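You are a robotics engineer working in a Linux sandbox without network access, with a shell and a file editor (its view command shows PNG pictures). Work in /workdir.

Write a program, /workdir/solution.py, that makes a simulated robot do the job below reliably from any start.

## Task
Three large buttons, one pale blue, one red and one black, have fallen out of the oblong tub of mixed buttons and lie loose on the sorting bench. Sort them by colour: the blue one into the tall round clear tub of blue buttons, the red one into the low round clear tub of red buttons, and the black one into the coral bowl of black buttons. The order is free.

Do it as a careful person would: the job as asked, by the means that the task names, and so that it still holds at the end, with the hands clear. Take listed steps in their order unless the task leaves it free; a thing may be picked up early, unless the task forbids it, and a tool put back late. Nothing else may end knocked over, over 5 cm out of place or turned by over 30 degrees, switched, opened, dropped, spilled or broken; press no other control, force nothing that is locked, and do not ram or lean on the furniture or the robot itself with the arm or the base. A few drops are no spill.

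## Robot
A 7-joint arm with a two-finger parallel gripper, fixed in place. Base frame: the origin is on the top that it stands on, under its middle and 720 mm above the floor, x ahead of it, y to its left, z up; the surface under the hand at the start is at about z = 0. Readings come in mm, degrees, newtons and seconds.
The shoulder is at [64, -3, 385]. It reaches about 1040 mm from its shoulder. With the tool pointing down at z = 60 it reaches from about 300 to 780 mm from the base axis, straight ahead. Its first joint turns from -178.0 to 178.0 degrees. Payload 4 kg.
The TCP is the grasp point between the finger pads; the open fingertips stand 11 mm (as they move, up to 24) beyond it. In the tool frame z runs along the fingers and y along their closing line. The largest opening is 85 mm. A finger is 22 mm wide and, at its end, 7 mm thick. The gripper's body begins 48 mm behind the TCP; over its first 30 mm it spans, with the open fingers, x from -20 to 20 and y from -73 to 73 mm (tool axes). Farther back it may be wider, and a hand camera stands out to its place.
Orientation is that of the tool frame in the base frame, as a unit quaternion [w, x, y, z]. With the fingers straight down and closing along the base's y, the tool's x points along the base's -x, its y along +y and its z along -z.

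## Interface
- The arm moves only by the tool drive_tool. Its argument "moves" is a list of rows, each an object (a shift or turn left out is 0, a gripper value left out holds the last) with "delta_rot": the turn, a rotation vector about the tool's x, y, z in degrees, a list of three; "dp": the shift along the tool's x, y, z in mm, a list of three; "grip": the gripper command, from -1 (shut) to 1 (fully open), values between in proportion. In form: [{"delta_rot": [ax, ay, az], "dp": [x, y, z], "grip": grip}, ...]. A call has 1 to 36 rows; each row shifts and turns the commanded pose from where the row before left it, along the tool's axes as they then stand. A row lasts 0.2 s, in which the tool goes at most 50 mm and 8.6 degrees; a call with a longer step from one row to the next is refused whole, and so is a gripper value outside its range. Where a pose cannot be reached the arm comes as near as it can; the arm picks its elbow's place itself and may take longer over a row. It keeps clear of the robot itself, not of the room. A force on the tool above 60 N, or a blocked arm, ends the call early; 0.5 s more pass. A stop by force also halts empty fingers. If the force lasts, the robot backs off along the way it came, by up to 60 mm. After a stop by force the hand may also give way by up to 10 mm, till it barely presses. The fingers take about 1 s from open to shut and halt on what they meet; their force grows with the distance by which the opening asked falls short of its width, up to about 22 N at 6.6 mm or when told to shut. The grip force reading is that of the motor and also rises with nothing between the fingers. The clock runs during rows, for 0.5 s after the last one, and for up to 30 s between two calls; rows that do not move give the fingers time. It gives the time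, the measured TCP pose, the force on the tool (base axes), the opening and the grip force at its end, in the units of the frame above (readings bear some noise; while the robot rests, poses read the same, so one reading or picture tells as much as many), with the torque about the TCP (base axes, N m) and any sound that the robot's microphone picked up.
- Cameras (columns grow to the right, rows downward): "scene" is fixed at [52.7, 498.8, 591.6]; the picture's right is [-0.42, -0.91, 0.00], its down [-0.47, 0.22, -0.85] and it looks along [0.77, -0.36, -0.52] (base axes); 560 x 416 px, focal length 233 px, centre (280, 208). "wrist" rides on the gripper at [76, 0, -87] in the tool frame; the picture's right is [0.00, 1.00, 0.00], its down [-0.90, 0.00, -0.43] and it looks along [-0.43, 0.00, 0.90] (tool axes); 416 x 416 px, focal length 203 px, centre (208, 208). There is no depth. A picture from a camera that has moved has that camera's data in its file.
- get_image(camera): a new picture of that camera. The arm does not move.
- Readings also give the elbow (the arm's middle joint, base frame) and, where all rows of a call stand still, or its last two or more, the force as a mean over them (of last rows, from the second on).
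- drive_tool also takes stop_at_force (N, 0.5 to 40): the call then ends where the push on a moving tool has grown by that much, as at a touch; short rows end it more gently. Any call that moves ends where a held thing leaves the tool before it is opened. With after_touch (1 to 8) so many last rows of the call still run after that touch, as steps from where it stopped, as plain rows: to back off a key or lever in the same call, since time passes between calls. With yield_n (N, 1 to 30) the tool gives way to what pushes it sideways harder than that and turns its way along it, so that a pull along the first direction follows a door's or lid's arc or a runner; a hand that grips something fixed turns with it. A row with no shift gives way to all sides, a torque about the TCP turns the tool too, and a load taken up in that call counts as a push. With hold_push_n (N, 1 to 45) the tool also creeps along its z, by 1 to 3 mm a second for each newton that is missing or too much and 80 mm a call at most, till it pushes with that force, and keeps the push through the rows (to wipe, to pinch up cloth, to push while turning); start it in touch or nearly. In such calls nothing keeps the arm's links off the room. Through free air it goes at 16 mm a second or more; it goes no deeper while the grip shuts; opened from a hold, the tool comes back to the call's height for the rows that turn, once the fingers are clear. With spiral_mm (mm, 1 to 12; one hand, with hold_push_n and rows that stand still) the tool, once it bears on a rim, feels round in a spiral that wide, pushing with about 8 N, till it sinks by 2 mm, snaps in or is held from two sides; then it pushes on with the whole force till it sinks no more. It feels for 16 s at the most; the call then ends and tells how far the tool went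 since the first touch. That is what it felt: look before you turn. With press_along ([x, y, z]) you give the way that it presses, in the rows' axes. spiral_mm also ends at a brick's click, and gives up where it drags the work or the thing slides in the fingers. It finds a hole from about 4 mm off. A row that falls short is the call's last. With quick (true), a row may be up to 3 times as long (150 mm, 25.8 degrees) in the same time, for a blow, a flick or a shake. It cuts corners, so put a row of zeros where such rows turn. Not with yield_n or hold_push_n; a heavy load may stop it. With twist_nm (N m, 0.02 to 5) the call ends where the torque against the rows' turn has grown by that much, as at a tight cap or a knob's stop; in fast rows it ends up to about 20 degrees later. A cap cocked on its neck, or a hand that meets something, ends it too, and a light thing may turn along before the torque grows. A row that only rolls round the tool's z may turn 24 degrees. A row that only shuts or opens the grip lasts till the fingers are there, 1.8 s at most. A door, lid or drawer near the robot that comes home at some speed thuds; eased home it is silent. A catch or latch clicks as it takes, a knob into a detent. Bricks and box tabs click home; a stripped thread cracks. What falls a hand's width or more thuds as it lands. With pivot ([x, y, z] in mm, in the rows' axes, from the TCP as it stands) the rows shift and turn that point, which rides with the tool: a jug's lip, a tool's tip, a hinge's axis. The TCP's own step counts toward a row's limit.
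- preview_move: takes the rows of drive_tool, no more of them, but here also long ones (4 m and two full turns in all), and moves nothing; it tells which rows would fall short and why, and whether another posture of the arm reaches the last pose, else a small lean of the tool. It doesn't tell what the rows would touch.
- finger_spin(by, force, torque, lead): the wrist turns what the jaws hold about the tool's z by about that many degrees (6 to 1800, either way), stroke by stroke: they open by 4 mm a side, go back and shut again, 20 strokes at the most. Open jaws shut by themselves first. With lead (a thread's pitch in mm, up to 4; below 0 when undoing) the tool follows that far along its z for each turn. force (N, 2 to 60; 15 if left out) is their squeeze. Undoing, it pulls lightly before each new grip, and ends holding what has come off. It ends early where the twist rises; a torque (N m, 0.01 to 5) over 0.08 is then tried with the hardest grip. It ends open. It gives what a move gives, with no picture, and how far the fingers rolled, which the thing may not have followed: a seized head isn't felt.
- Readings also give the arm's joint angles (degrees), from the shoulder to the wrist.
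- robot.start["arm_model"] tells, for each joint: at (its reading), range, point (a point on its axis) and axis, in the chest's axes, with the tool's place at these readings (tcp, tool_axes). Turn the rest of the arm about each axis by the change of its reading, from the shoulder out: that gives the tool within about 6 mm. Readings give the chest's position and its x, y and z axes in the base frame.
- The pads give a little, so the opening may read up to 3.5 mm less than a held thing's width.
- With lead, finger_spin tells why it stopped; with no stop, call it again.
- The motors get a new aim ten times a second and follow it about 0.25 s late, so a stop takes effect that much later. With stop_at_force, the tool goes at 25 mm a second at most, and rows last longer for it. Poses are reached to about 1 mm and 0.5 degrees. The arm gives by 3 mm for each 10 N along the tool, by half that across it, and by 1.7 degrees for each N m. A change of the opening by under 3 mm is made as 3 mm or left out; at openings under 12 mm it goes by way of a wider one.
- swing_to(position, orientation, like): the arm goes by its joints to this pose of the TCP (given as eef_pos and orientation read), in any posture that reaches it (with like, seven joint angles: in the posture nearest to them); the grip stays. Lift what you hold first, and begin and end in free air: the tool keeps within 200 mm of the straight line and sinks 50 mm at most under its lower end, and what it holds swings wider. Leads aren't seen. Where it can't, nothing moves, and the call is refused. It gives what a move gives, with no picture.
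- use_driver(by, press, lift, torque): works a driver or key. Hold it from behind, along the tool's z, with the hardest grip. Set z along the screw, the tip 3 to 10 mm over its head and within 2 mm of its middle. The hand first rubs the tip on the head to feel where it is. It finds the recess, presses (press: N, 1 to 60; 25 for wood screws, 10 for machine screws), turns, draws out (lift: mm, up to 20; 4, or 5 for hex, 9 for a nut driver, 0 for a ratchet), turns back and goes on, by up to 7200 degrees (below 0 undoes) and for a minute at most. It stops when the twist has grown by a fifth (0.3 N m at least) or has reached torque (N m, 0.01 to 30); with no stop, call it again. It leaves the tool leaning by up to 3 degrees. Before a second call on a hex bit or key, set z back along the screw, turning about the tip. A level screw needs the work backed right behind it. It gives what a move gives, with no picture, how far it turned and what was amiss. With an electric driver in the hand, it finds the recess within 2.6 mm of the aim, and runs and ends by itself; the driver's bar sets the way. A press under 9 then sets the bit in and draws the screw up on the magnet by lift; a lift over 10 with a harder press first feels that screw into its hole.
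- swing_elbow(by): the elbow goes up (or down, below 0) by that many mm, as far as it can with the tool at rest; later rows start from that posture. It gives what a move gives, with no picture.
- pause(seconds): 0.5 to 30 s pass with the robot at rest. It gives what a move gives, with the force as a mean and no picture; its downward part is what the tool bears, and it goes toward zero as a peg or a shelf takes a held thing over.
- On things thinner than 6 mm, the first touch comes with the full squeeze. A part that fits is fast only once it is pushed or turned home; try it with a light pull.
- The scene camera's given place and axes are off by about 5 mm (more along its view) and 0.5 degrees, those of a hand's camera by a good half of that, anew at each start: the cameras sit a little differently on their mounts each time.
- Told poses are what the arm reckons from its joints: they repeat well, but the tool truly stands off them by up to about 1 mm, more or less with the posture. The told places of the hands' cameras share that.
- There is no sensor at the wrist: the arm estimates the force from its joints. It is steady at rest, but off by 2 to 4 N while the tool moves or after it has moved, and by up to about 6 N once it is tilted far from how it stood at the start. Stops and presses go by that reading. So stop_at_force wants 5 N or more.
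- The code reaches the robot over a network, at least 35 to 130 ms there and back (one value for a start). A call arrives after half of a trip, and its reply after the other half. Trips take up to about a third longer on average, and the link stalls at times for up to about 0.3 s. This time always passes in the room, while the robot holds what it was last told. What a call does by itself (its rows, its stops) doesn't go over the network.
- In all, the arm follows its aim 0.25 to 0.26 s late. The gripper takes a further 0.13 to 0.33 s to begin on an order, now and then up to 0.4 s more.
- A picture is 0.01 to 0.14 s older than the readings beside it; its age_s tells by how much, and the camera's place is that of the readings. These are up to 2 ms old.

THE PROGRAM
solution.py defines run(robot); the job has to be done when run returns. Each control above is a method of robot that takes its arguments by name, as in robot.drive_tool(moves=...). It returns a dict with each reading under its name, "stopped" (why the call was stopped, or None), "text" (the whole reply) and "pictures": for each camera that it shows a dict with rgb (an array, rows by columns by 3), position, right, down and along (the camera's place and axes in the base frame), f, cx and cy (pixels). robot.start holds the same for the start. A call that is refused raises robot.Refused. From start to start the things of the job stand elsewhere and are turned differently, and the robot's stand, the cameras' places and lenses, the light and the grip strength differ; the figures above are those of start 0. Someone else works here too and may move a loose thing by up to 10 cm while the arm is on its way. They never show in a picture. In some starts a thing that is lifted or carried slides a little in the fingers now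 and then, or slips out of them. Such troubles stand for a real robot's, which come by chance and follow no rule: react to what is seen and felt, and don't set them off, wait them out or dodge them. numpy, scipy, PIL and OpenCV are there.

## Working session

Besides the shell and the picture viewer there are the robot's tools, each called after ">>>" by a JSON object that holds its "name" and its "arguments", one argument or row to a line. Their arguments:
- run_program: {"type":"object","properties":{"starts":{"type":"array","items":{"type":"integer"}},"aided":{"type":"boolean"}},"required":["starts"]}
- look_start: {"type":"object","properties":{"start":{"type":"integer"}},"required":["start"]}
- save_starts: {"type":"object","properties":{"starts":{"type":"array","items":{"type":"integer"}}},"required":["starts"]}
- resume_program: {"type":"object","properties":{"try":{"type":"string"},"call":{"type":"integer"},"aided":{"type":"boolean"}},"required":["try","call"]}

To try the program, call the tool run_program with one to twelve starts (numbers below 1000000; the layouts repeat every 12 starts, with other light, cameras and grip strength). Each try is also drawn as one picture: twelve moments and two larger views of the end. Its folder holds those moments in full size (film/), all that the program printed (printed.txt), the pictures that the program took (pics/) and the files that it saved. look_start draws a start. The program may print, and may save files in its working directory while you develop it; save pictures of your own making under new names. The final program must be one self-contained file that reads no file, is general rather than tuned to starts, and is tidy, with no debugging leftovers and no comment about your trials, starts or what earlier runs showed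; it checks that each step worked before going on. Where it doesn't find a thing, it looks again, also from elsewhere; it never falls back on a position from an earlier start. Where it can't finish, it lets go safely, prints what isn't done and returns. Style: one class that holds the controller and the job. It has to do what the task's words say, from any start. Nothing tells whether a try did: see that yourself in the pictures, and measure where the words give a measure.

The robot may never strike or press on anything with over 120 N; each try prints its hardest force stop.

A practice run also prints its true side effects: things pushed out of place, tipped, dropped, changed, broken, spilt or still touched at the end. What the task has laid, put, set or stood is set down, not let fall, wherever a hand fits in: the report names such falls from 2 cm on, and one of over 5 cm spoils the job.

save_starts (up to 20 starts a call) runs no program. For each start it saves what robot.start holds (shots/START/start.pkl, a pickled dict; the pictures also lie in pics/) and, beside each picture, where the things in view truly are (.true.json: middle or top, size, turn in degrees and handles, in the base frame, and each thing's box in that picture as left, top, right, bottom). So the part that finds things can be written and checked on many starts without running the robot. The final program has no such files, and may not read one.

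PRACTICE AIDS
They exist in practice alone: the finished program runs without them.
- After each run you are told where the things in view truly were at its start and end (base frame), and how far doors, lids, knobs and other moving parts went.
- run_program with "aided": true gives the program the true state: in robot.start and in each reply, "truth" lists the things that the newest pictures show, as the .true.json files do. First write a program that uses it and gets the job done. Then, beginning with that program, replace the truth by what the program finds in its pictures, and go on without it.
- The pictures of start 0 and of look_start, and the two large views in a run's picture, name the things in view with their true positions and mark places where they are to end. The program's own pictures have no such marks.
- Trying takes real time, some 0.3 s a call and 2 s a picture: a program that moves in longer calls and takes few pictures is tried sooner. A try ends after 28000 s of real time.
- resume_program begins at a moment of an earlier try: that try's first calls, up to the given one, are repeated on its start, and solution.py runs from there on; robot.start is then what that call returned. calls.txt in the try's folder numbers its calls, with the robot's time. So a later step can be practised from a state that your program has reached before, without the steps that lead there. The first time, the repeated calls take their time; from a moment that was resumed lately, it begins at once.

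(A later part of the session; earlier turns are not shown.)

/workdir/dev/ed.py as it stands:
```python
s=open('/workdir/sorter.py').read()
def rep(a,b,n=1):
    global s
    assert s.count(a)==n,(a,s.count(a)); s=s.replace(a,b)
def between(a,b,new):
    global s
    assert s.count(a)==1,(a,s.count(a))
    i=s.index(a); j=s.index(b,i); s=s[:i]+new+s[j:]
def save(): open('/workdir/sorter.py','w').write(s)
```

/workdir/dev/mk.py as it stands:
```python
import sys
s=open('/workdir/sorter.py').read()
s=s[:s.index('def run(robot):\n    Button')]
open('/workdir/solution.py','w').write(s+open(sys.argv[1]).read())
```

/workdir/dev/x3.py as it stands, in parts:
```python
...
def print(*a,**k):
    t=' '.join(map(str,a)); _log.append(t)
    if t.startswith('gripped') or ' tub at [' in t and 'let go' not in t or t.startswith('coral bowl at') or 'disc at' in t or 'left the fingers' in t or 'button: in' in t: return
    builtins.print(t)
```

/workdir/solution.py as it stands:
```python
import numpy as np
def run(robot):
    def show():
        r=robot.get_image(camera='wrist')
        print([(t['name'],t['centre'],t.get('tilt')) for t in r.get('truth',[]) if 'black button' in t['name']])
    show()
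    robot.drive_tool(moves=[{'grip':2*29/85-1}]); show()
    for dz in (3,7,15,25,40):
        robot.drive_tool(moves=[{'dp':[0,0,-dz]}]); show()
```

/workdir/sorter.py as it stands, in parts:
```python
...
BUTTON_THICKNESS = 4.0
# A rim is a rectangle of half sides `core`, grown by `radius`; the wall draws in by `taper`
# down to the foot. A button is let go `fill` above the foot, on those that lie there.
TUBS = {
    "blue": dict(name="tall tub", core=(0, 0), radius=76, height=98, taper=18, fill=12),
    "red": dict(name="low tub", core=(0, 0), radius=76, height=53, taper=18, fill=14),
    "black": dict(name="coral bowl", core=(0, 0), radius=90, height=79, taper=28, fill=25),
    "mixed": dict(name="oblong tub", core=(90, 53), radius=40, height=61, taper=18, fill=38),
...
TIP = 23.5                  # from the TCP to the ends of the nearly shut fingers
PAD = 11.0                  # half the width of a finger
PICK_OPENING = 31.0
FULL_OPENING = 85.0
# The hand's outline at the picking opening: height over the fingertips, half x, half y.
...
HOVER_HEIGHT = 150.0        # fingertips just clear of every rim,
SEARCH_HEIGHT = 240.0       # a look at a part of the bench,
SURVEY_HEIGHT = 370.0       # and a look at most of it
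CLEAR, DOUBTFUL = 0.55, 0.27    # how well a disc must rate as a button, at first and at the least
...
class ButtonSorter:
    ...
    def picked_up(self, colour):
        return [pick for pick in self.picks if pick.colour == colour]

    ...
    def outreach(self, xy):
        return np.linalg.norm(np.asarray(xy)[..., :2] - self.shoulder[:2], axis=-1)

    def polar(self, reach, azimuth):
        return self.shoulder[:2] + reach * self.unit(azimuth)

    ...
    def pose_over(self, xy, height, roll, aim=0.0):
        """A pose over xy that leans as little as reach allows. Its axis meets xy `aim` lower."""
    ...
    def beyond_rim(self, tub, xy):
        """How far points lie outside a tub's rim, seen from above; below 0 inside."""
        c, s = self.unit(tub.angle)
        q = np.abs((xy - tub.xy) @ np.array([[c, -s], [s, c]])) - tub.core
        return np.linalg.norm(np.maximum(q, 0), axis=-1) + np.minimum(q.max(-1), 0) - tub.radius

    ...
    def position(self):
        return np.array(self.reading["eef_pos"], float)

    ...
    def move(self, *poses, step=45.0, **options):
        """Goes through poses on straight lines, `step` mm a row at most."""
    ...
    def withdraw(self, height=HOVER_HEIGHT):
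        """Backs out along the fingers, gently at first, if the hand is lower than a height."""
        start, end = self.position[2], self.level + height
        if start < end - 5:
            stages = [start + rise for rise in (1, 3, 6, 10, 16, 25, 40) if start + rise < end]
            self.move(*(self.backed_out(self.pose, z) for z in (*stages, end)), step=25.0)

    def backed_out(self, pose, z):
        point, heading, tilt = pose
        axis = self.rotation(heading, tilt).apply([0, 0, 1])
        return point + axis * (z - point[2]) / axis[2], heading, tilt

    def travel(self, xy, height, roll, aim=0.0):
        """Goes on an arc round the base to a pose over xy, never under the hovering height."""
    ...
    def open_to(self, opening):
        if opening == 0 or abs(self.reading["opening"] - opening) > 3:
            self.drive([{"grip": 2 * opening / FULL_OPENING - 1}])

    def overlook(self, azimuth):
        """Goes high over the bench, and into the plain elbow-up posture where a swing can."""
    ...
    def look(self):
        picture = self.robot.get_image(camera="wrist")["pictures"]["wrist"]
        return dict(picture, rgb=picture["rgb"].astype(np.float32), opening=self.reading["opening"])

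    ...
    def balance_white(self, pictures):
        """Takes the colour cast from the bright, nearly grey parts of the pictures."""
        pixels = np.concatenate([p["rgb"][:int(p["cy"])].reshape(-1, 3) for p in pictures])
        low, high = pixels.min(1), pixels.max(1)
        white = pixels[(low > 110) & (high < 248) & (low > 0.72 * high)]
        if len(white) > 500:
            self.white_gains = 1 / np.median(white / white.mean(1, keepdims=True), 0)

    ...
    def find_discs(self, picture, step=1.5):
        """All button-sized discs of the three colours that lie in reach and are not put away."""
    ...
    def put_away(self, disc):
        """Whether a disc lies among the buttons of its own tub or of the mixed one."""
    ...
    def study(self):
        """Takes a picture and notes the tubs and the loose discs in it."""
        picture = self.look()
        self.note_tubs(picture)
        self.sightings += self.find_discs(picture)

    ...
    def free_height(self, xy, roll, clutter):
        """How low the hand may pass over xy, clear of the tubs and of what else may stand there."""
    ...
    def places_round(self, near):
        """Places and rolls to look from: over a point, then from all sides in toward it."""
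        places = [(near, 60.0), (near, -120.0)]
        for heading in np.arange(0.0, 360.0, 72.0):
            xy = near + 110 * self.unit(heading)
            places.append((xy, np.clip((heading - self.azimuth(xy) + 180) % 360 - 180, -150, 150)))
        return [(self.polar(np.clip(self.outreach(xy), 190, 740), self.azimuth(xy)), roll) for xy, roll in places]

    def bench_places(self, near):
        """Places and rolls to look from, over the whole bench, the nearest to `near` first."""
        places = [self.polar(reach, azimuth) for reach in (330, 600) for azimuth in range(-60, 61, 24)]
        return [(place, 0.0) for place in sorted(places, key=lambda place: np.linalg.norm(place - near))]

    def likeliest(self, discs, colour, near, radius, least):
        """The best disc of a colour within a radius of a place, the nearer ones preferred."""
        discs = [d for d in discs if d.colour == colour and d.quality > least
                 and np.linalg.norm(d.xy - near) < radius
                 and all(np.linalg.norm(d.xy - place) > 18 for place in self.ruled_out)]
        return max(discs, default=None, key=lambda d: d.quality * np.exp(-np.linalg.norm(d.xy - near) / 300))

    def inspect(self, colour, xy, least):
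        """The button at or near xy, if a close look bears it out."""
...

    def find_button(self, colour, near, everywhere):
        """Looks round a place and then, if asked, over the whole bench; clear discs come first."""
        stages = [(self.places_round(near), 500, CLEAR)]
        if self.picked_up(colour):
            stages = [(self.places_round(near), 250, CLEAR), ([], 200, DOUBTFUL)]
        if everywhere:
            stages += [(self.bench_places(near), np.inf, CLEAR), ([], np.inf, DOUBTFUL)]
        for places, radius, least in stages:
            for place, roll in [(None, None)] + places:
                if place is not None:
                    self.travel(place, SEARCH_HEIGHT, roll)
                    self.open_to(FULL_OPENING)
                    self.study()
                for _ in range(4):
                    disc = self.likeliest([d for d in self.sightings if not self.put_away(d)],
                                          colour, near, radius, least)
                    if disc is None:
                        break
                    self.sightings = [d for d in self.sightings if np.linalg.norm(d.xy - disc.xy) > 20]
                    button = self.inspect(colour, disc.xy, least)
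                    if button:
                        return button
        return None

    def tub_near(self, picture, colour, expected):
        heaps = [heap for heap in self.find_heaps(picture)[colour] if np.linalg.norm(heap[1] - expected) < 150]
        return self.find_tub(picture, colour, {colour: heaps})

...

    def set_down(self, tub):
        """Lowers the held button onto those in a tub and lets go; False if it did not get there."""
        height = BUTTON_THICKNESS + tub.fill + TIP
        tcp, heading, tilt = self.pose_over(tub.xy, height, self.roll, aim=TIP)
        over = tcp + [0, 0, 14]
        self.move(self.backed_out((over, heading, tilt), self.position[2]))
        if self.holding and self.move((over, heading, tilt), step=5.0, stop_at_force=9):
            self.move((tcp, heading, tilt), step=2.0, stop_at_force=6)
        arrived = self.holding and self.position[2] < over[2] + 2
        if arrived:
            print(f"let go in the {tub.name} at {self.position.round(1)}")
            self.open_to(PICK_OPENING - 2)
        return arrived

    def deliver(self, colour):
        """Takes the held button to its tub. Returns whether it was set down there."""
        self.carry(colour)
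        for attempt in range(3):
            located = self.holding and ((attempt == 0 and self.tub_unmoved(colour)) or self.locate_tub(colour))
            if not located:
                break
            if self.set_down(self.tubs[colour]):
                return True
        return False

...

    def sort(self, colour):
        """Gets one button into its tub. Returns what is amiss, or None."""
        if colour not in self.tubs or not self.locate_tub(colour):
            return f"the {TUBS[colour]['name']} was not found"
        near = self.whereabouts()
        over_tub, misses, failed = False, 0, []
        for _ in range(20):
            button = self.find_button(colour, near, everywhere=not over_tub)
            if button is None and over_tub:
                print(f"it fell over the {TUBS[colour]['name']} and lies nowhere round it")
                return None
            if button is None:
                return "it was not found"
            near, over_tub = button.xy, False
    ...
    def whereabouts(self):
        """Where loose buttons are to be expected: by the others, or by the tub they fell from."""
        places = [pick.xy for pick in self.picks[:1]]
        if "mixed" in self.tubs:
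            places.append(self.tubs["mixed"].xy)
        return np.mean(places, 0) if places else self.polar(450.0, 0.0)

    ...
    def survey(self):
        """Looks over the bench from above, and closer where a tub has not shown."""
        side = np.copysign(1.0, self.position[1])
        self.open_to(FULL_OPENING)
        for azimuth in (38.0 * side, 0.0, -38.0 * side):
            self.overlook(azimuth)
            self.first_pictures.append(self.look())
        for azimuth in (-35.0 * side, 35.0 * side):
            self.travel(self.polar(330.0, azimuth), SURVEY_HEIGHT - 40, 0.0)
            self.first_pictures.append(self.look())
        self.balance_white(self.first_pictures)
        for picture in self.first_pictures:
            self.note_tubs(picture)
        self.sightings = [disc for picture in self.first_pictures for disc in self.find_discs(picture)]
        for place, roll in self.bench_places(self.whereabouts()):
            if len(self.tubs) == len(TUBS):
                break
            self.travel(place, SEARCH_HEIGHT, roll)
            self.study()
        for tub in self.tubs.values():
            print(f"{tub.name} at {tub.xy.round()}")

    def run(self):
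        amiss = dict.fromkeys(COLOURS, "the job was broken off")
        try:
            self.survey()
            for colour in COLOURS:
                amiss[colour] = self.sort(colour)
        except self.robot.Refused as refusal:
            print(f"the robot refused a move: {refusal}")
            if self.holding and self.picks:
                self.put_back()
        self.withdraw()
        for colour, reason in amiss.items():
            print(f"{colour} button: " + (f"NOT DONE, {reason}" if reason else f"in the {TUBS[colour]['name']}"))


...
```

View /workdir/dev/s.png

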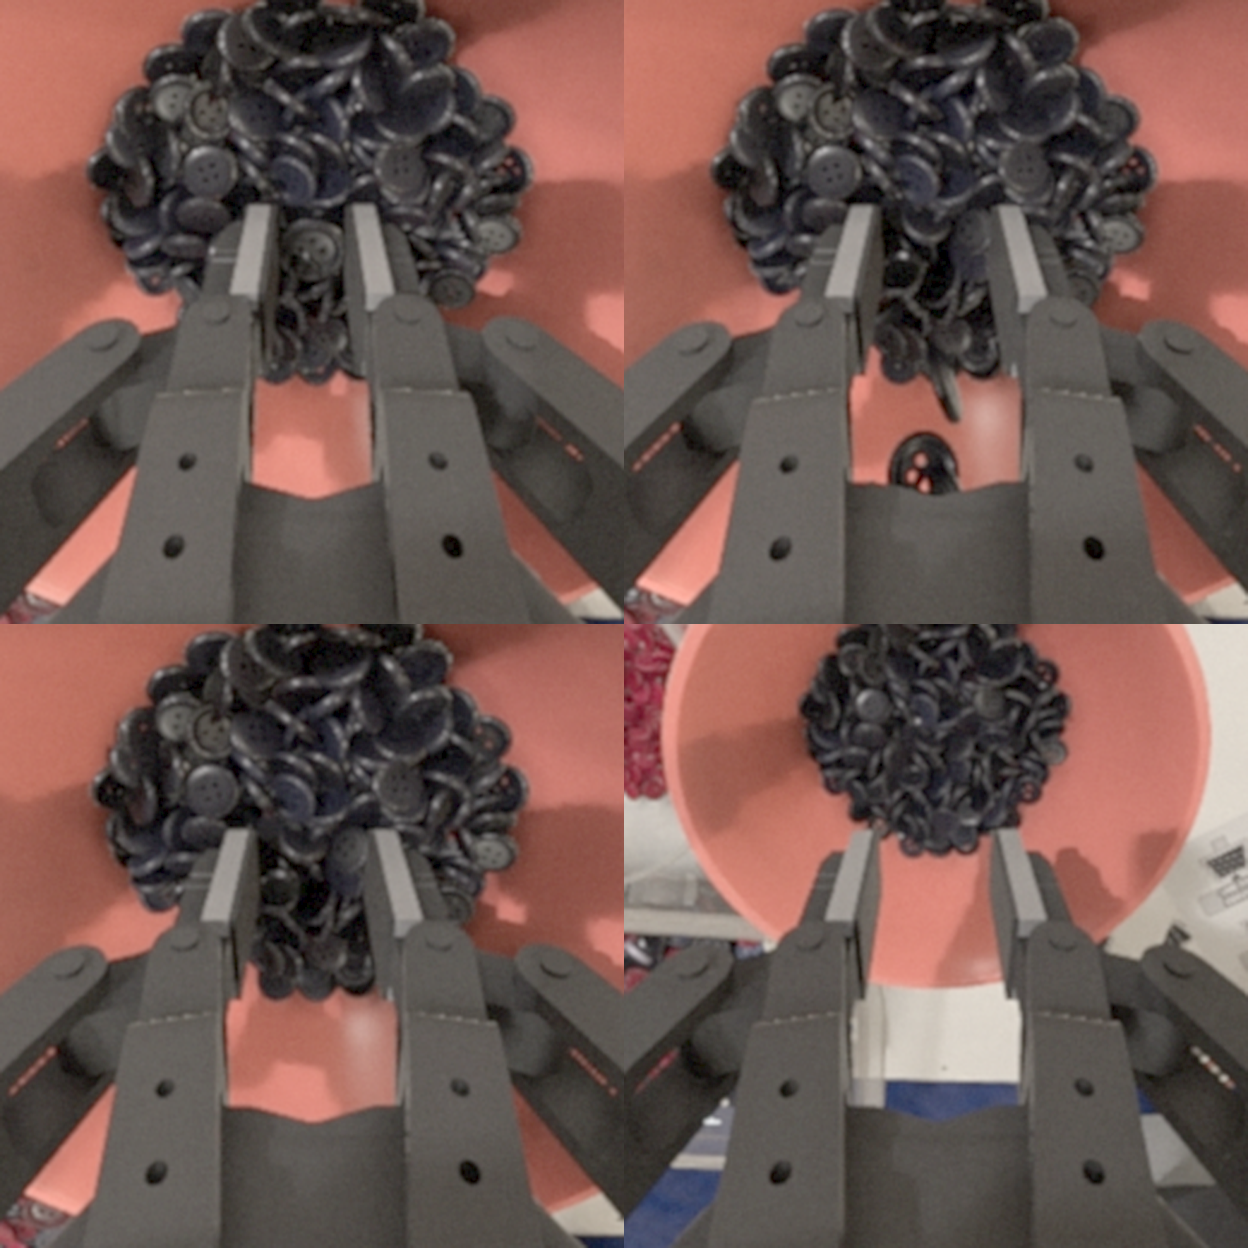

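```bash
cd /workdir && cat > dev/x11.py <<'EOF'
class X(ButtonSorter):
    def show(s,tag,cam='wrist'):
        r=s.robot.get_image(camera=cam)
        print(tag,[(t['centre'],t.get('tilt')) for t in r.get('truth',[]) if 'black button' in t['name']],end='; ')
    def run(s):
        s.show('scene','scene')
        for roll in (0,90,-90,150):
            s.travel(np.array([427.,-159]),HOVER_HEIGHT,roll); s.show(f'bowl{roll}')
        s.travel(np.array([417.,65]),HOVER_HEIGHT,0); s.show('mixed')
        for az in (-60,-20,20,60):
            for reach,roll in ((300,0),(300,150),(600,0)):
                s.travel(s.polar(reach,az),300.,roll); s.show(f'{az},{reach},{roll}')
def run(robot):
    robot.start['pictures']=robot.get_image(camera='wrist')['pictures']; X(robot).run()
EOF
python3 dev/mk.py dev/x11.py
```

```text
(no output)
```

>>> {"name": "resume_program", "arguments": {
  "try": "028_start103",
  "call": 90,
  "aided": true
}}

```text
start 103: the program ran to its end; ended at 257 s after 36 calls; force stops 0; side effects: none; picture: runs/032_start103/film.png
truly, at the start (base frame, mm): extra large blue button middle [546.0, 375.0, 2.0], turned 148.0 degrees; tall clear tub middle [642.0, 64.0, 53.0], turned -135.0 degrees; extra large red button middle [327.0, 346.0, 2.0], turned -119.0 degrees; low clear tub middle [545.0, -55.0, 30.0], turned -135.0 degrees; extra large black button middle [466.0, 274.0, 2.0], turned 101.0 degrees; coral bowl middle [427.0, -159.0, 43.0], turned -135.0 degrees; oblong clear tub middle [417.0, 65.0, 34.0], turned -137.0 degrees; small clear bag middle [589.0, -158.0, 7.0]
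truly, at the end (base frame, mm): extra large blue button middle [641.0, 63.0, 14.0], turned 113.0 degrees; tall clear tub middle [642.0, 64.0, 53.0], turned -135.0 degrees; low clear tub middle [545.0, -55.0, 30.0], turned -135.0 degrees; coral bowl middle [427.0, -159.0, 43.0], turned -135.0 degrees
truly, parts that move: spiral notebook cover turns from 0 (shut) to 178 (open) degrees: -0 at the start, -0 to -0 on the way, -0 at the end; small catalogue cover turns from 0 (shut) to 178 (open) degrees: -0 at the start, -0 to -0 on the way, -0 at the end; large catalogue cover turns from 0 (shut) to 178 (open) degrees: -0 at the start, -0 to -0 on the way, -0 at the end
scene []; bowl0 []; bowl90 []; bowl-90 []; bowl150 []; mixed []; -60,300,0 []; -60,300,150 []; -60,600,0 []; -20,300,0 []; -20,300,150 [([742.0, -13.0, 6.0], 180)]; -20,600,0 [([742.0, -13.0, 6.0], 180)]; 20,300,0 []; 20,300,150 []; 20,600,0 [([742.0, -13.0, 6.0], 180)]; 60,300,0 []; 60,300,150 [([742.0, -13.0, 6.0], 180)]; 60,600,0 [];
```

```bash
cd /workdir/dev && cat > e28.py <<'EOF'
from ed import *
rep("# down to the foot. A button is let go `fill` above the foot, on those that lie there.","# down to the foot. The buttons in it reach `fill` above the foot.")
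rep("taper=18, fill=12)","taper=18, fill=10)")
rep("taper=18, fill=14)","taper=18, fill=10)")
rep("taper=28, fill=25)","taper=28, fill=26)")
rep('''PICK_OPENING = 31.0
''','''RELEASE_GAP = 6.0           # over a heap: buttons that are pressed together spring apart
PICK_OPENING = 31.0
''')
between("    def find_button(self","    def tub_near(",'''    def follow_up(self, colour, near, radius, least):
        """Looks closely at the likeliest discs seen so far. The first that proves a button, or None."""
        for _ in range(4):
            disc = self.likeliest([d for d in self.sightings if not self.put_away(d)], colour, near, radius, least)
            if disc is None:
                break
            self.sightings = [d for d in self.sightings if np.linalg.norm(d.xy - disc.xy) > 20]
            button = self.inspect(colour, disc.xy, least)
            if button:
                return button
        return None

    def find_button(self, colour, near, everywhere):
        """Looks round a place and then, if asked, over the whole bench; clear discs come first."""
        stages = [(self.places_round(near), 500, CLEAR)]
        if self.picked_up(colour):
            stages = [(self.places_round(near), 250, CLEAR), ([], 200, DOUBTFUL)]
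        if everywhere:
            stages += [(self.bench_places(near), np.inf, CLEAR), ([], np.inf, DOUBTFUL)]
        for places, radius, least in stages:
            for place, roll in [(None, None)] + places:
                if place is not None:
                    self.travel(place, SEARCH_HEIGHT, roll)
                    self.open_to(FULL_OPENING)
                    self.study()
                button = self.follow_up(colour, near, radius, least)
                if button:
                    return button
        return None

    def overview(self):
        """Pictures from high up that cover the bench between them."""
        side = np.copysign(1.0, self.position[1])
        self.withdraw()
        self.open_to(FULL_OPENING)
        pictures = []
        for azimuth in (38.0 * side, 0.0, -38.0 * side):
            self.overlook(azimuth)
            pictures.append(self.look())
        for azimuth in (-35.0 * side, 35.0 * side):
            self.travel(self.polar(330.0, azimuth), SURVEY_HEIGHT - 40, 0.0)
            pictures.append(self.look())
        return pictures

    def find_strays(self):
        """Looks over the bench afresh for buttons that lie outside their tubs."""
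        self.sightings = [disc for picture in self.overview() for disc in self.find_discs(picture)]
        found = [self.follow_up(colour, self.tubs[colour].xy, np.inf, CLEAR)
                 for colour in COLOURS if colour in self.tubs]
        return [button for button in found if button]

''')
between("    def set_down(self","    def deliver(",'''    def set_down(self, tub):
        """Lowers the held button to just over those in a tub and lets go; False if it did not get there."""
        height = BUTTON_THICKNESS + tub.fill + RELEASE_GAP + TIP
        tcp, heading, tilt = self.pose_over(tub.xy, height, self.roll, aim=TIP)
        over = tcp + [0, 0, 10]
        self.move(self.backed_out((over, heading, tilt), self.position[2]))
        free = self.holding and self.move((over, heading, tilt), step=5.0, stop_at_force=9)
        free = free and self.move((tcp, heading, tilt), step=2.0, stop_at_force=6)
        if not self.holding or self.position[2] > over[2] + 2:
            return False
        if not free:
            self.move((self.position + [0, 0, RELEASE_GAP], heading, tilt), step=2.0)
        print(f"let go in the {tub.name} at {self.position.round(1)}")
        self.open_to(PICK_OPENING - 2)
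        return True

''')
rep('''    def sort(self, colour):
        """Gets one button into its tub. Returns what is amiss, or None."""
''','''    def sort(self, colour, near):
        """Gets the button that lies near a place into its tub. Returns what is amiss, or None."""
''')
rep('''        near = self.whereabouts()
        over_tub,''','''        over_tub,''')
between('''        side = np.copysign(1.0, self.position[1])
        self.open_to(FULL_OPENING)
        for azimuth''',"        self.balance_white(self.first_pictures)",'''        self.first_pictures = self.overview()
''')
rep('''                amiss[colour] = self.sort(colour)
''','''                amiss[colour] = self.sort(colour, self.whereabouts())
            for retry in (True, True, False):
                strays = self.find_strays()
                for button in strays:
                    amiss[button.colour] = f"it lies loose at {button.xy.round()}"
                    if retry:
                        self.sightings.append(button.views[0])
                        amiss[button.colour] = self.sort(button.colour, button.xy)
                if all(amiss[button.colour] for button in strays):
                    break
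''')
save()
EOF
python3 e28.py && cd .. && diff dev/sorter_v3.py sorter.py | head -220; cat dev/x3.py
```

```text
20c20
< # down to the foot. A button is let go `fill` above the foot, on those that lie there.
---
> # down to the foot. The buttons in it reach `fill` above the foot.
22,24c22,24
<     "blue": dict(name="tall tub", core=(0, 0), radius=76, height=98, taper=18, fill=12),
<     "red": dict(name="low tub", core=(0, 0), radius=76, height=53, taper=18, fill=14),
<     "black": dict(name="coral bowl", core=(0, 0), radius=90, height=79, taper=28, fill=25),
---
>     "blue": dict(name="tall tub", core=(0, 0), radius=76, height=98, taper=18, fill=10),
>     "red": dict(name="low tub", core=(0, 0), radius=76, height=53, taper=18, fill=10),
>     "black": dict(name="coral bowl", core=(0, 0), radius=90, height=79, taper=28, fill=26),
29a30
> RELEASE_GAP = 6.0           # over a heap: buttons that are pressed together spring apart
745a747,758
>     def follow_up(self, colour, near, radius, least):
>         """Looks closely at the likeliest discs seen so far. The first that proves a button, or None."""
>         for _ in range(4):
>             disc = self.likeliest([d for d in self.sightings if not self.put_away(d)], colour, near, radius, least)
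>             if disc is None:
>                 break
>             self.sightings = [d for d in self.sightings if np.linalg.norm(d.xy - disc.xy) > 20]
>             button = self.inspect(colour, disc.xy, least)
>             if button:
>                 return button
>         return None
> 
759,767c772,774
<                 for _ in range(4):
<                     disc = self.likeliest([d for d in self.sightings if not self.put_away(d)],
<                                           colour, near, radius, least)
<                     if disc is None:
<                         break
<                     self.sightings = [d for d in self.sightings if np.linalg.norm(d.xy - disc.xy) > 20]
<                     button = self.inspect(colour, disc.xy, least)
<                     if button:
<                         return button
---
>                 button = self.follow_up(colour, near, radius, least)
>                 if button:
>                     return button
769a777,797
>     def overview(self):
>         """Pictures from high up that cover the bench between them."""
>         side = np.copysign(1.0, self.position[1])
>         self.withdraw()
>         self.open_to(FULL_OPENING)
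>         pictures = []
>         for azimuth in (38.0 * side, 0.0, -38.0 * side):
>             self.overlook(azimuth)
>             pictures.append(self.look())
>         for azimuth in (-35.0 * side, 35.0 * side):
>             self.travel(self.polar(330.0, azimuth), SURVEY_HEIGHT - 40, 0.0)
>             pictures.append(self.look())
>         return pictures
> 
>     def find_strays(self):
>         """Looks over the bench afresh for buttons that lie outside their tubs."""
>         self.sightings = [disc for picture in self.overview() for disc in self.find_discs(picture)]
>         found = [self.follow_up(colour, self.tubs[colour].xy, np.inf, CLEAR)
>                  for colour in COLOURS if colour in self.tubs]
>         return [button for button in found if button]
> 
850,851c878,879
<         """Lowers the held button onto those in a tub and lets go; False if it did not get there."""
<         height = BUTTON_THICKNESS + tub.fill + TIP
---
>         """Lowers the held button to just over those in a tub and lets go; False if it did not get there."""
>         height = BUTTON_THICKNESS + tub.fill + RELEASE_GAP + TIP
853c881
<         over = tcp + [0, 0, 14]
---
>         over = tcp + [0, 0, 10]
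855,861c883,891
<         if self.holding and self.move((over, heading, tilt), step=5.0, stop_at_force=9):
<             self.move((tcp, heading, tilt), step=2.0, stop_at_force=6)
<         arrived = self.holding and self.position[2] < over[2] + 2
<         if arrived:
<             print(f"let go in the {tub.name} at {self.position.round(1)}")
<             self.open_to(PICK_OPENING - 2)
<         return arrived
---
>         free = self.holding and self.move((over, heading, tilt), step=5.0, stop_at_force=9)
>         free = free and self.move((tcp, heading, tilt), step=2.0, stop_at_force=6)
>         if not self.holding or self.position[2] > over[2] + 2:
>             return False
>         if not free:
>             self.move((self.position + [0, 0, RELEASE_GAP], heading, tilt), step=2.0)
>         print(f"let go in the {tub.name} at {self.position.round(1)}")
>         self.open_to(PICK_OPENING - 2)
>         return True
883,884c913,914
<     def sort(self, colour):
<         """Gets one button into its tub. Returns what is amiss, or None."""
---
>     def sort(self, colour, near):
>         """Gets the button that lies near a place into its tub. Returns what is amiss, or None."""
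887d916
<         near = self.whereabouts()
935,942c964
<         side = np.copysign(1.0, self.position[1])
<         self.open_to(FULL_OPENING)
<         for azimuth in (38.0 * side, 0.0, -38.0 * side):
<             self.overlook(azimuth)
<             self.first_pictures.append(self.look())
<         for azimuth in (-35.0 * side, 35.0 * side):
<             self.travel(self.polar(330.0, azimuth), SURVEY_HEIGHT - 40, 0.0)
<             self.first_pictures.append(self.look())
---
>         self.first_pictures = self.overview()
960c982,991
<                 amiss[colour] = self.sort(colour)
---
>                 amiss[colour] = self.sort(colour, self.whereabouts())
>             for retry in (True, True, False):
>                 strays = self.find_strays()
>                 for button in strays:
>                     amiss[button.colour] = f"it lies loose at {button.xy.round()}"
>                     if retry:
>                         self.sightings.append(button.views[0])
>                         amiss[button.colour] = self.sort(button.colour, button.xy)
>                 if all(amiss[button.colour] for button in strays):
>                     break
class X(ButtonSorter):
    """Fault injection: lets go after random distances of carrying."""
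    MEAN=220.
    def __init__(s,r):
        super().__init__(r); s.rng=np.random.default_rng(int(abs(r.start['eef_pos'][0])*1000)+SEED+int(r.start['pictures']['wrist']['rgb'].sum())); s.left=s.rng.exponential(s.MEAN); s.carrying=None; s.stop=None
    def truth(s,name):
        t=s.robot.get_image(camera='wrist').get('truth',[]); t=t['things'] if isinstance(t,dict) else t
        return next((np.round(e['centre']).astype(int).tolist()+[e.get('tilt')] for e in t if e['name']==name),None)
    def drive(s,rows,**o):
        if s.carrying and s.holding:
            d=np.cumsum([np.linalg.norm(r.get('dp',[0])) for r in rows])
            if d[-1]>s.left:
                k=int(np.argmax(d>s.left)); s.left=s.rng.exponential(s.MEAN)
                rows=rows[:k]+[dict(rows[k],grip=-0.3)]+rows[k+1:k+3]
                super().drive(rows,**o); s.open_to(0); s.stop=s.fingertips
                return False
            s.left-=d[-1]
            ok=super().drive(rows,**o)
            if not s.holding: print('REAL slip'); s.stop=s.fingertips
            elif not ok: print('STOPPED',s.reading['stopped'])
            return ok
        return super().drive(rows,**o)
    def carry(s,c):
        s.carrying=c; super().carry(c); s.carrying=None
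    def inspect(s,c,xy,least):
        b=super().inspect(c,xy,least)
        if b and s.stop is not None: builtins.print(f'{c} h{s.stop[2]-s.level:.0f} d{np.linalg.norm(b.xy-s.stop[:2]):.0f} q{b.quality:.2f}',end='; '); s.stop=None; s.last=b
        return b
    def find_button(s,c,near,everywhere):
        ev=everywhere
        b=super().find_button(c,near,ev)
        if b is None:
            s.travel(near,SEARCH_HEIGHT,0.); builtins.print('\n',c,'NOT FOUND near',near.round(),'everywhere',ev,'true',s.truth(f'extra large {c} button'),'t',round(s.reading['time_s']))
        return b
    def pick(s,b,f):
        ok=super().pick(b,f)
        if not ok: builtins.print('   MISS',b.colour,np.append(b.xy,b.z).round(),'rim',round(min(s.beyond_rim(t,b.xy) for t in s.tubs.values())),'true',s.truth(f'extra large {b.colour} button'),'t',round(s.reading['time_s']))
        return ok
SEED=0
def run(robot):
    X(robot).run(); open('log.txt','w').write('\n'.join(_log))
import builtins
_log=[]
def print(*a,**k):
    t=' '.join(map(str,a)); _log.append(t)
    if t.startswith('gripped') or ' tub at [' in t and 'let go' not in t or t.startswith('coral bowl at') or 'disc at' in t or 'left the fingers' in t or 'button: in' in t: return
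    builtins.print(t)
```

```bash
cd /workdir/dev && cat > e29.py <<'EOF'
from ed import *
between("    def run(self):","        except self.robot.Refused as refusal:",'''    def check_over(self, amiss):
        """Sorts again what still lies loose, as a button may have sprung out of its tub unseen."""
        for retry in (True, True, False):
            strays = self.find_strays()
            for button in strays:
                amiss[button.colour] = f"it lies loose at {button.xy.round()}"
                if retry:
                    self.sightings.append(button.views[0])
                    amiss[button.colour] = self.sort(button.colour, button.xy)
            if not any(amiss[button.colour] is None for button in strays):
                return

    def run(self):
        amiss = dict.fromkeys(COLOURS, "the job was broken off")
        try:
            self.survey()
            for colour in COLOURS:
                amiss[colour] = self.sort(colour, self.whereabouts())
            self.check_over(amiss)
''')
save()
EOF
python3 e29.py && cd .. && tail -42 sorter.py && cat > dev/x12.py <<'EOF'
class X(ButtonSorter):
    """Fault injection: the first delivery of each button ends somewhere on the bench, unknown to the program."""
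    def __init__(s,r):
        super().__init__(r); s.rng=np.random.default_rng(int(r.start['pictures']['wrist']['rgb'].sum())); s.flung={}; s.fake=False
    def deliver(s,c):
        if c in s.flung: return super().deliver(c)
        s.withdraw()
        while True:
            xy=s.tubs[c].xy+s.rng.normal(0,170,2)
            if 230<s.outreach(xy)<760 and xy[0]>230 and min(s.beyond_rim(t,xy) for t in s.tubs.values())>30: break
        s.travel(xy,HOVER_HEIGHT,s.roll)
        best=min(np.arange(-120,121,30),key=lambda r:s.free_height(xy,r,0.)+abs(r-s.roll)/100)
        s.travel(xy,HOVER_HEIGHT,best)
        s.move(s.pose_over(xy,max(40,s.free_height(xy,best,0.)-20),best,aim=TIP),step=5.,stop_at_force=6)
        s.open_to(PICK_OPENING); s.withdraw(); s.flung[c]=xy; s.fake=True
        r=s.robot.get_image(camera='wrist')
        builtins.print('FLUNG',c,xy.round(),[(t['centre'],t['tilt']) for t in r['truth'] if c+' button' in t['name']])
        return True
    def still_under_hand(s,c,at):
        fake,s.fake=s.fake,False
        return True if fake else super().still_under_hand(c,at)
    def find_strays(s):
        builtins.print('CHECK OVER'); out=super().find_strays(); builtins.print('strays',[(b.colour,b.xy.round().tolist()) for b in out]); return out
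    def follow_up(s,c,near,radius,least):
        if radius==np.inf: builtins.print('  cands',c,[(d.xy.round().astype(int).tolist(),round(d.quality,2)) for d in sorted(s.sightings,key=lambda d:-d.quality) if d.colour==c and d.quality>0.3][:6])
        return super().follow_up(c,near,radius,least)
def run(robot): X(robot).run()
import builtins
def print(*a,**k):
    t=' '.join(map(str,a))
    if t.startswith('gripped') or ' tub at [' in t and 'let go' not in t or t.startswith('coral bowl at') or 'button: in' in t: return
    builtins.print(t)
EOF
python3 dev/mk.py dev/x12.py
```

```text
        self.balance_white(self.first_pictures)
        for picture in self.first_pictures:
            self.note_tubs(picture)
        self.sightings = [disc for picture in self.first_pictures for disc in self.find_discs(picture)]
        for place, roll in self.bench_places(self.whereabouts()):
            if len(self.tubs) == len(TUBS):
                break
            self.travel(place, SEARCH_HEIGHT, roll)
            self.study()
        for tub in self.tubs.values():
            print(f"{tub.name} at {tub.xy.round()}")

    def check_over(self, amiss):
        """Sorts again what still lies loose, as a button may have sprung out of its tub unseen."""
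        for retry in (True, True, False):
            strays = self.find_strays()
            for button in strays:
                amiss[button.colour] = f"it lies loose at {button.xy.round()}"
                if retry:
                    self.sightings.append(button.views[0])
                    amiss[button.colour] = self.sort(button.colour, button.xy)
            if not any(amiss[button.colour] is None for button in strays):
                return

    def run(self):
        amiss = dict.fromkeys(COLOURS, "the job was broken off")
        try:
            self.survey()
            for colour in COLOURS:
                amiss[colour] = self.sort(colour, self.whereabouts())
            self.check_over(amiss)
        except self.robot.Refused as refusal:
            print(f"the robot refused a move: {refusal}")
            if self.holding and self.picks:
                self.put_back()
        self.withdraw()
        for colour, reason in amiss.items():
            print(f"{colour} button: " + (f"NOT DONE, {reason}" if reason else f"in the {TUBS[colour]['name']}"))


def run(robot):
    ButtonSorter(robot).run()
```

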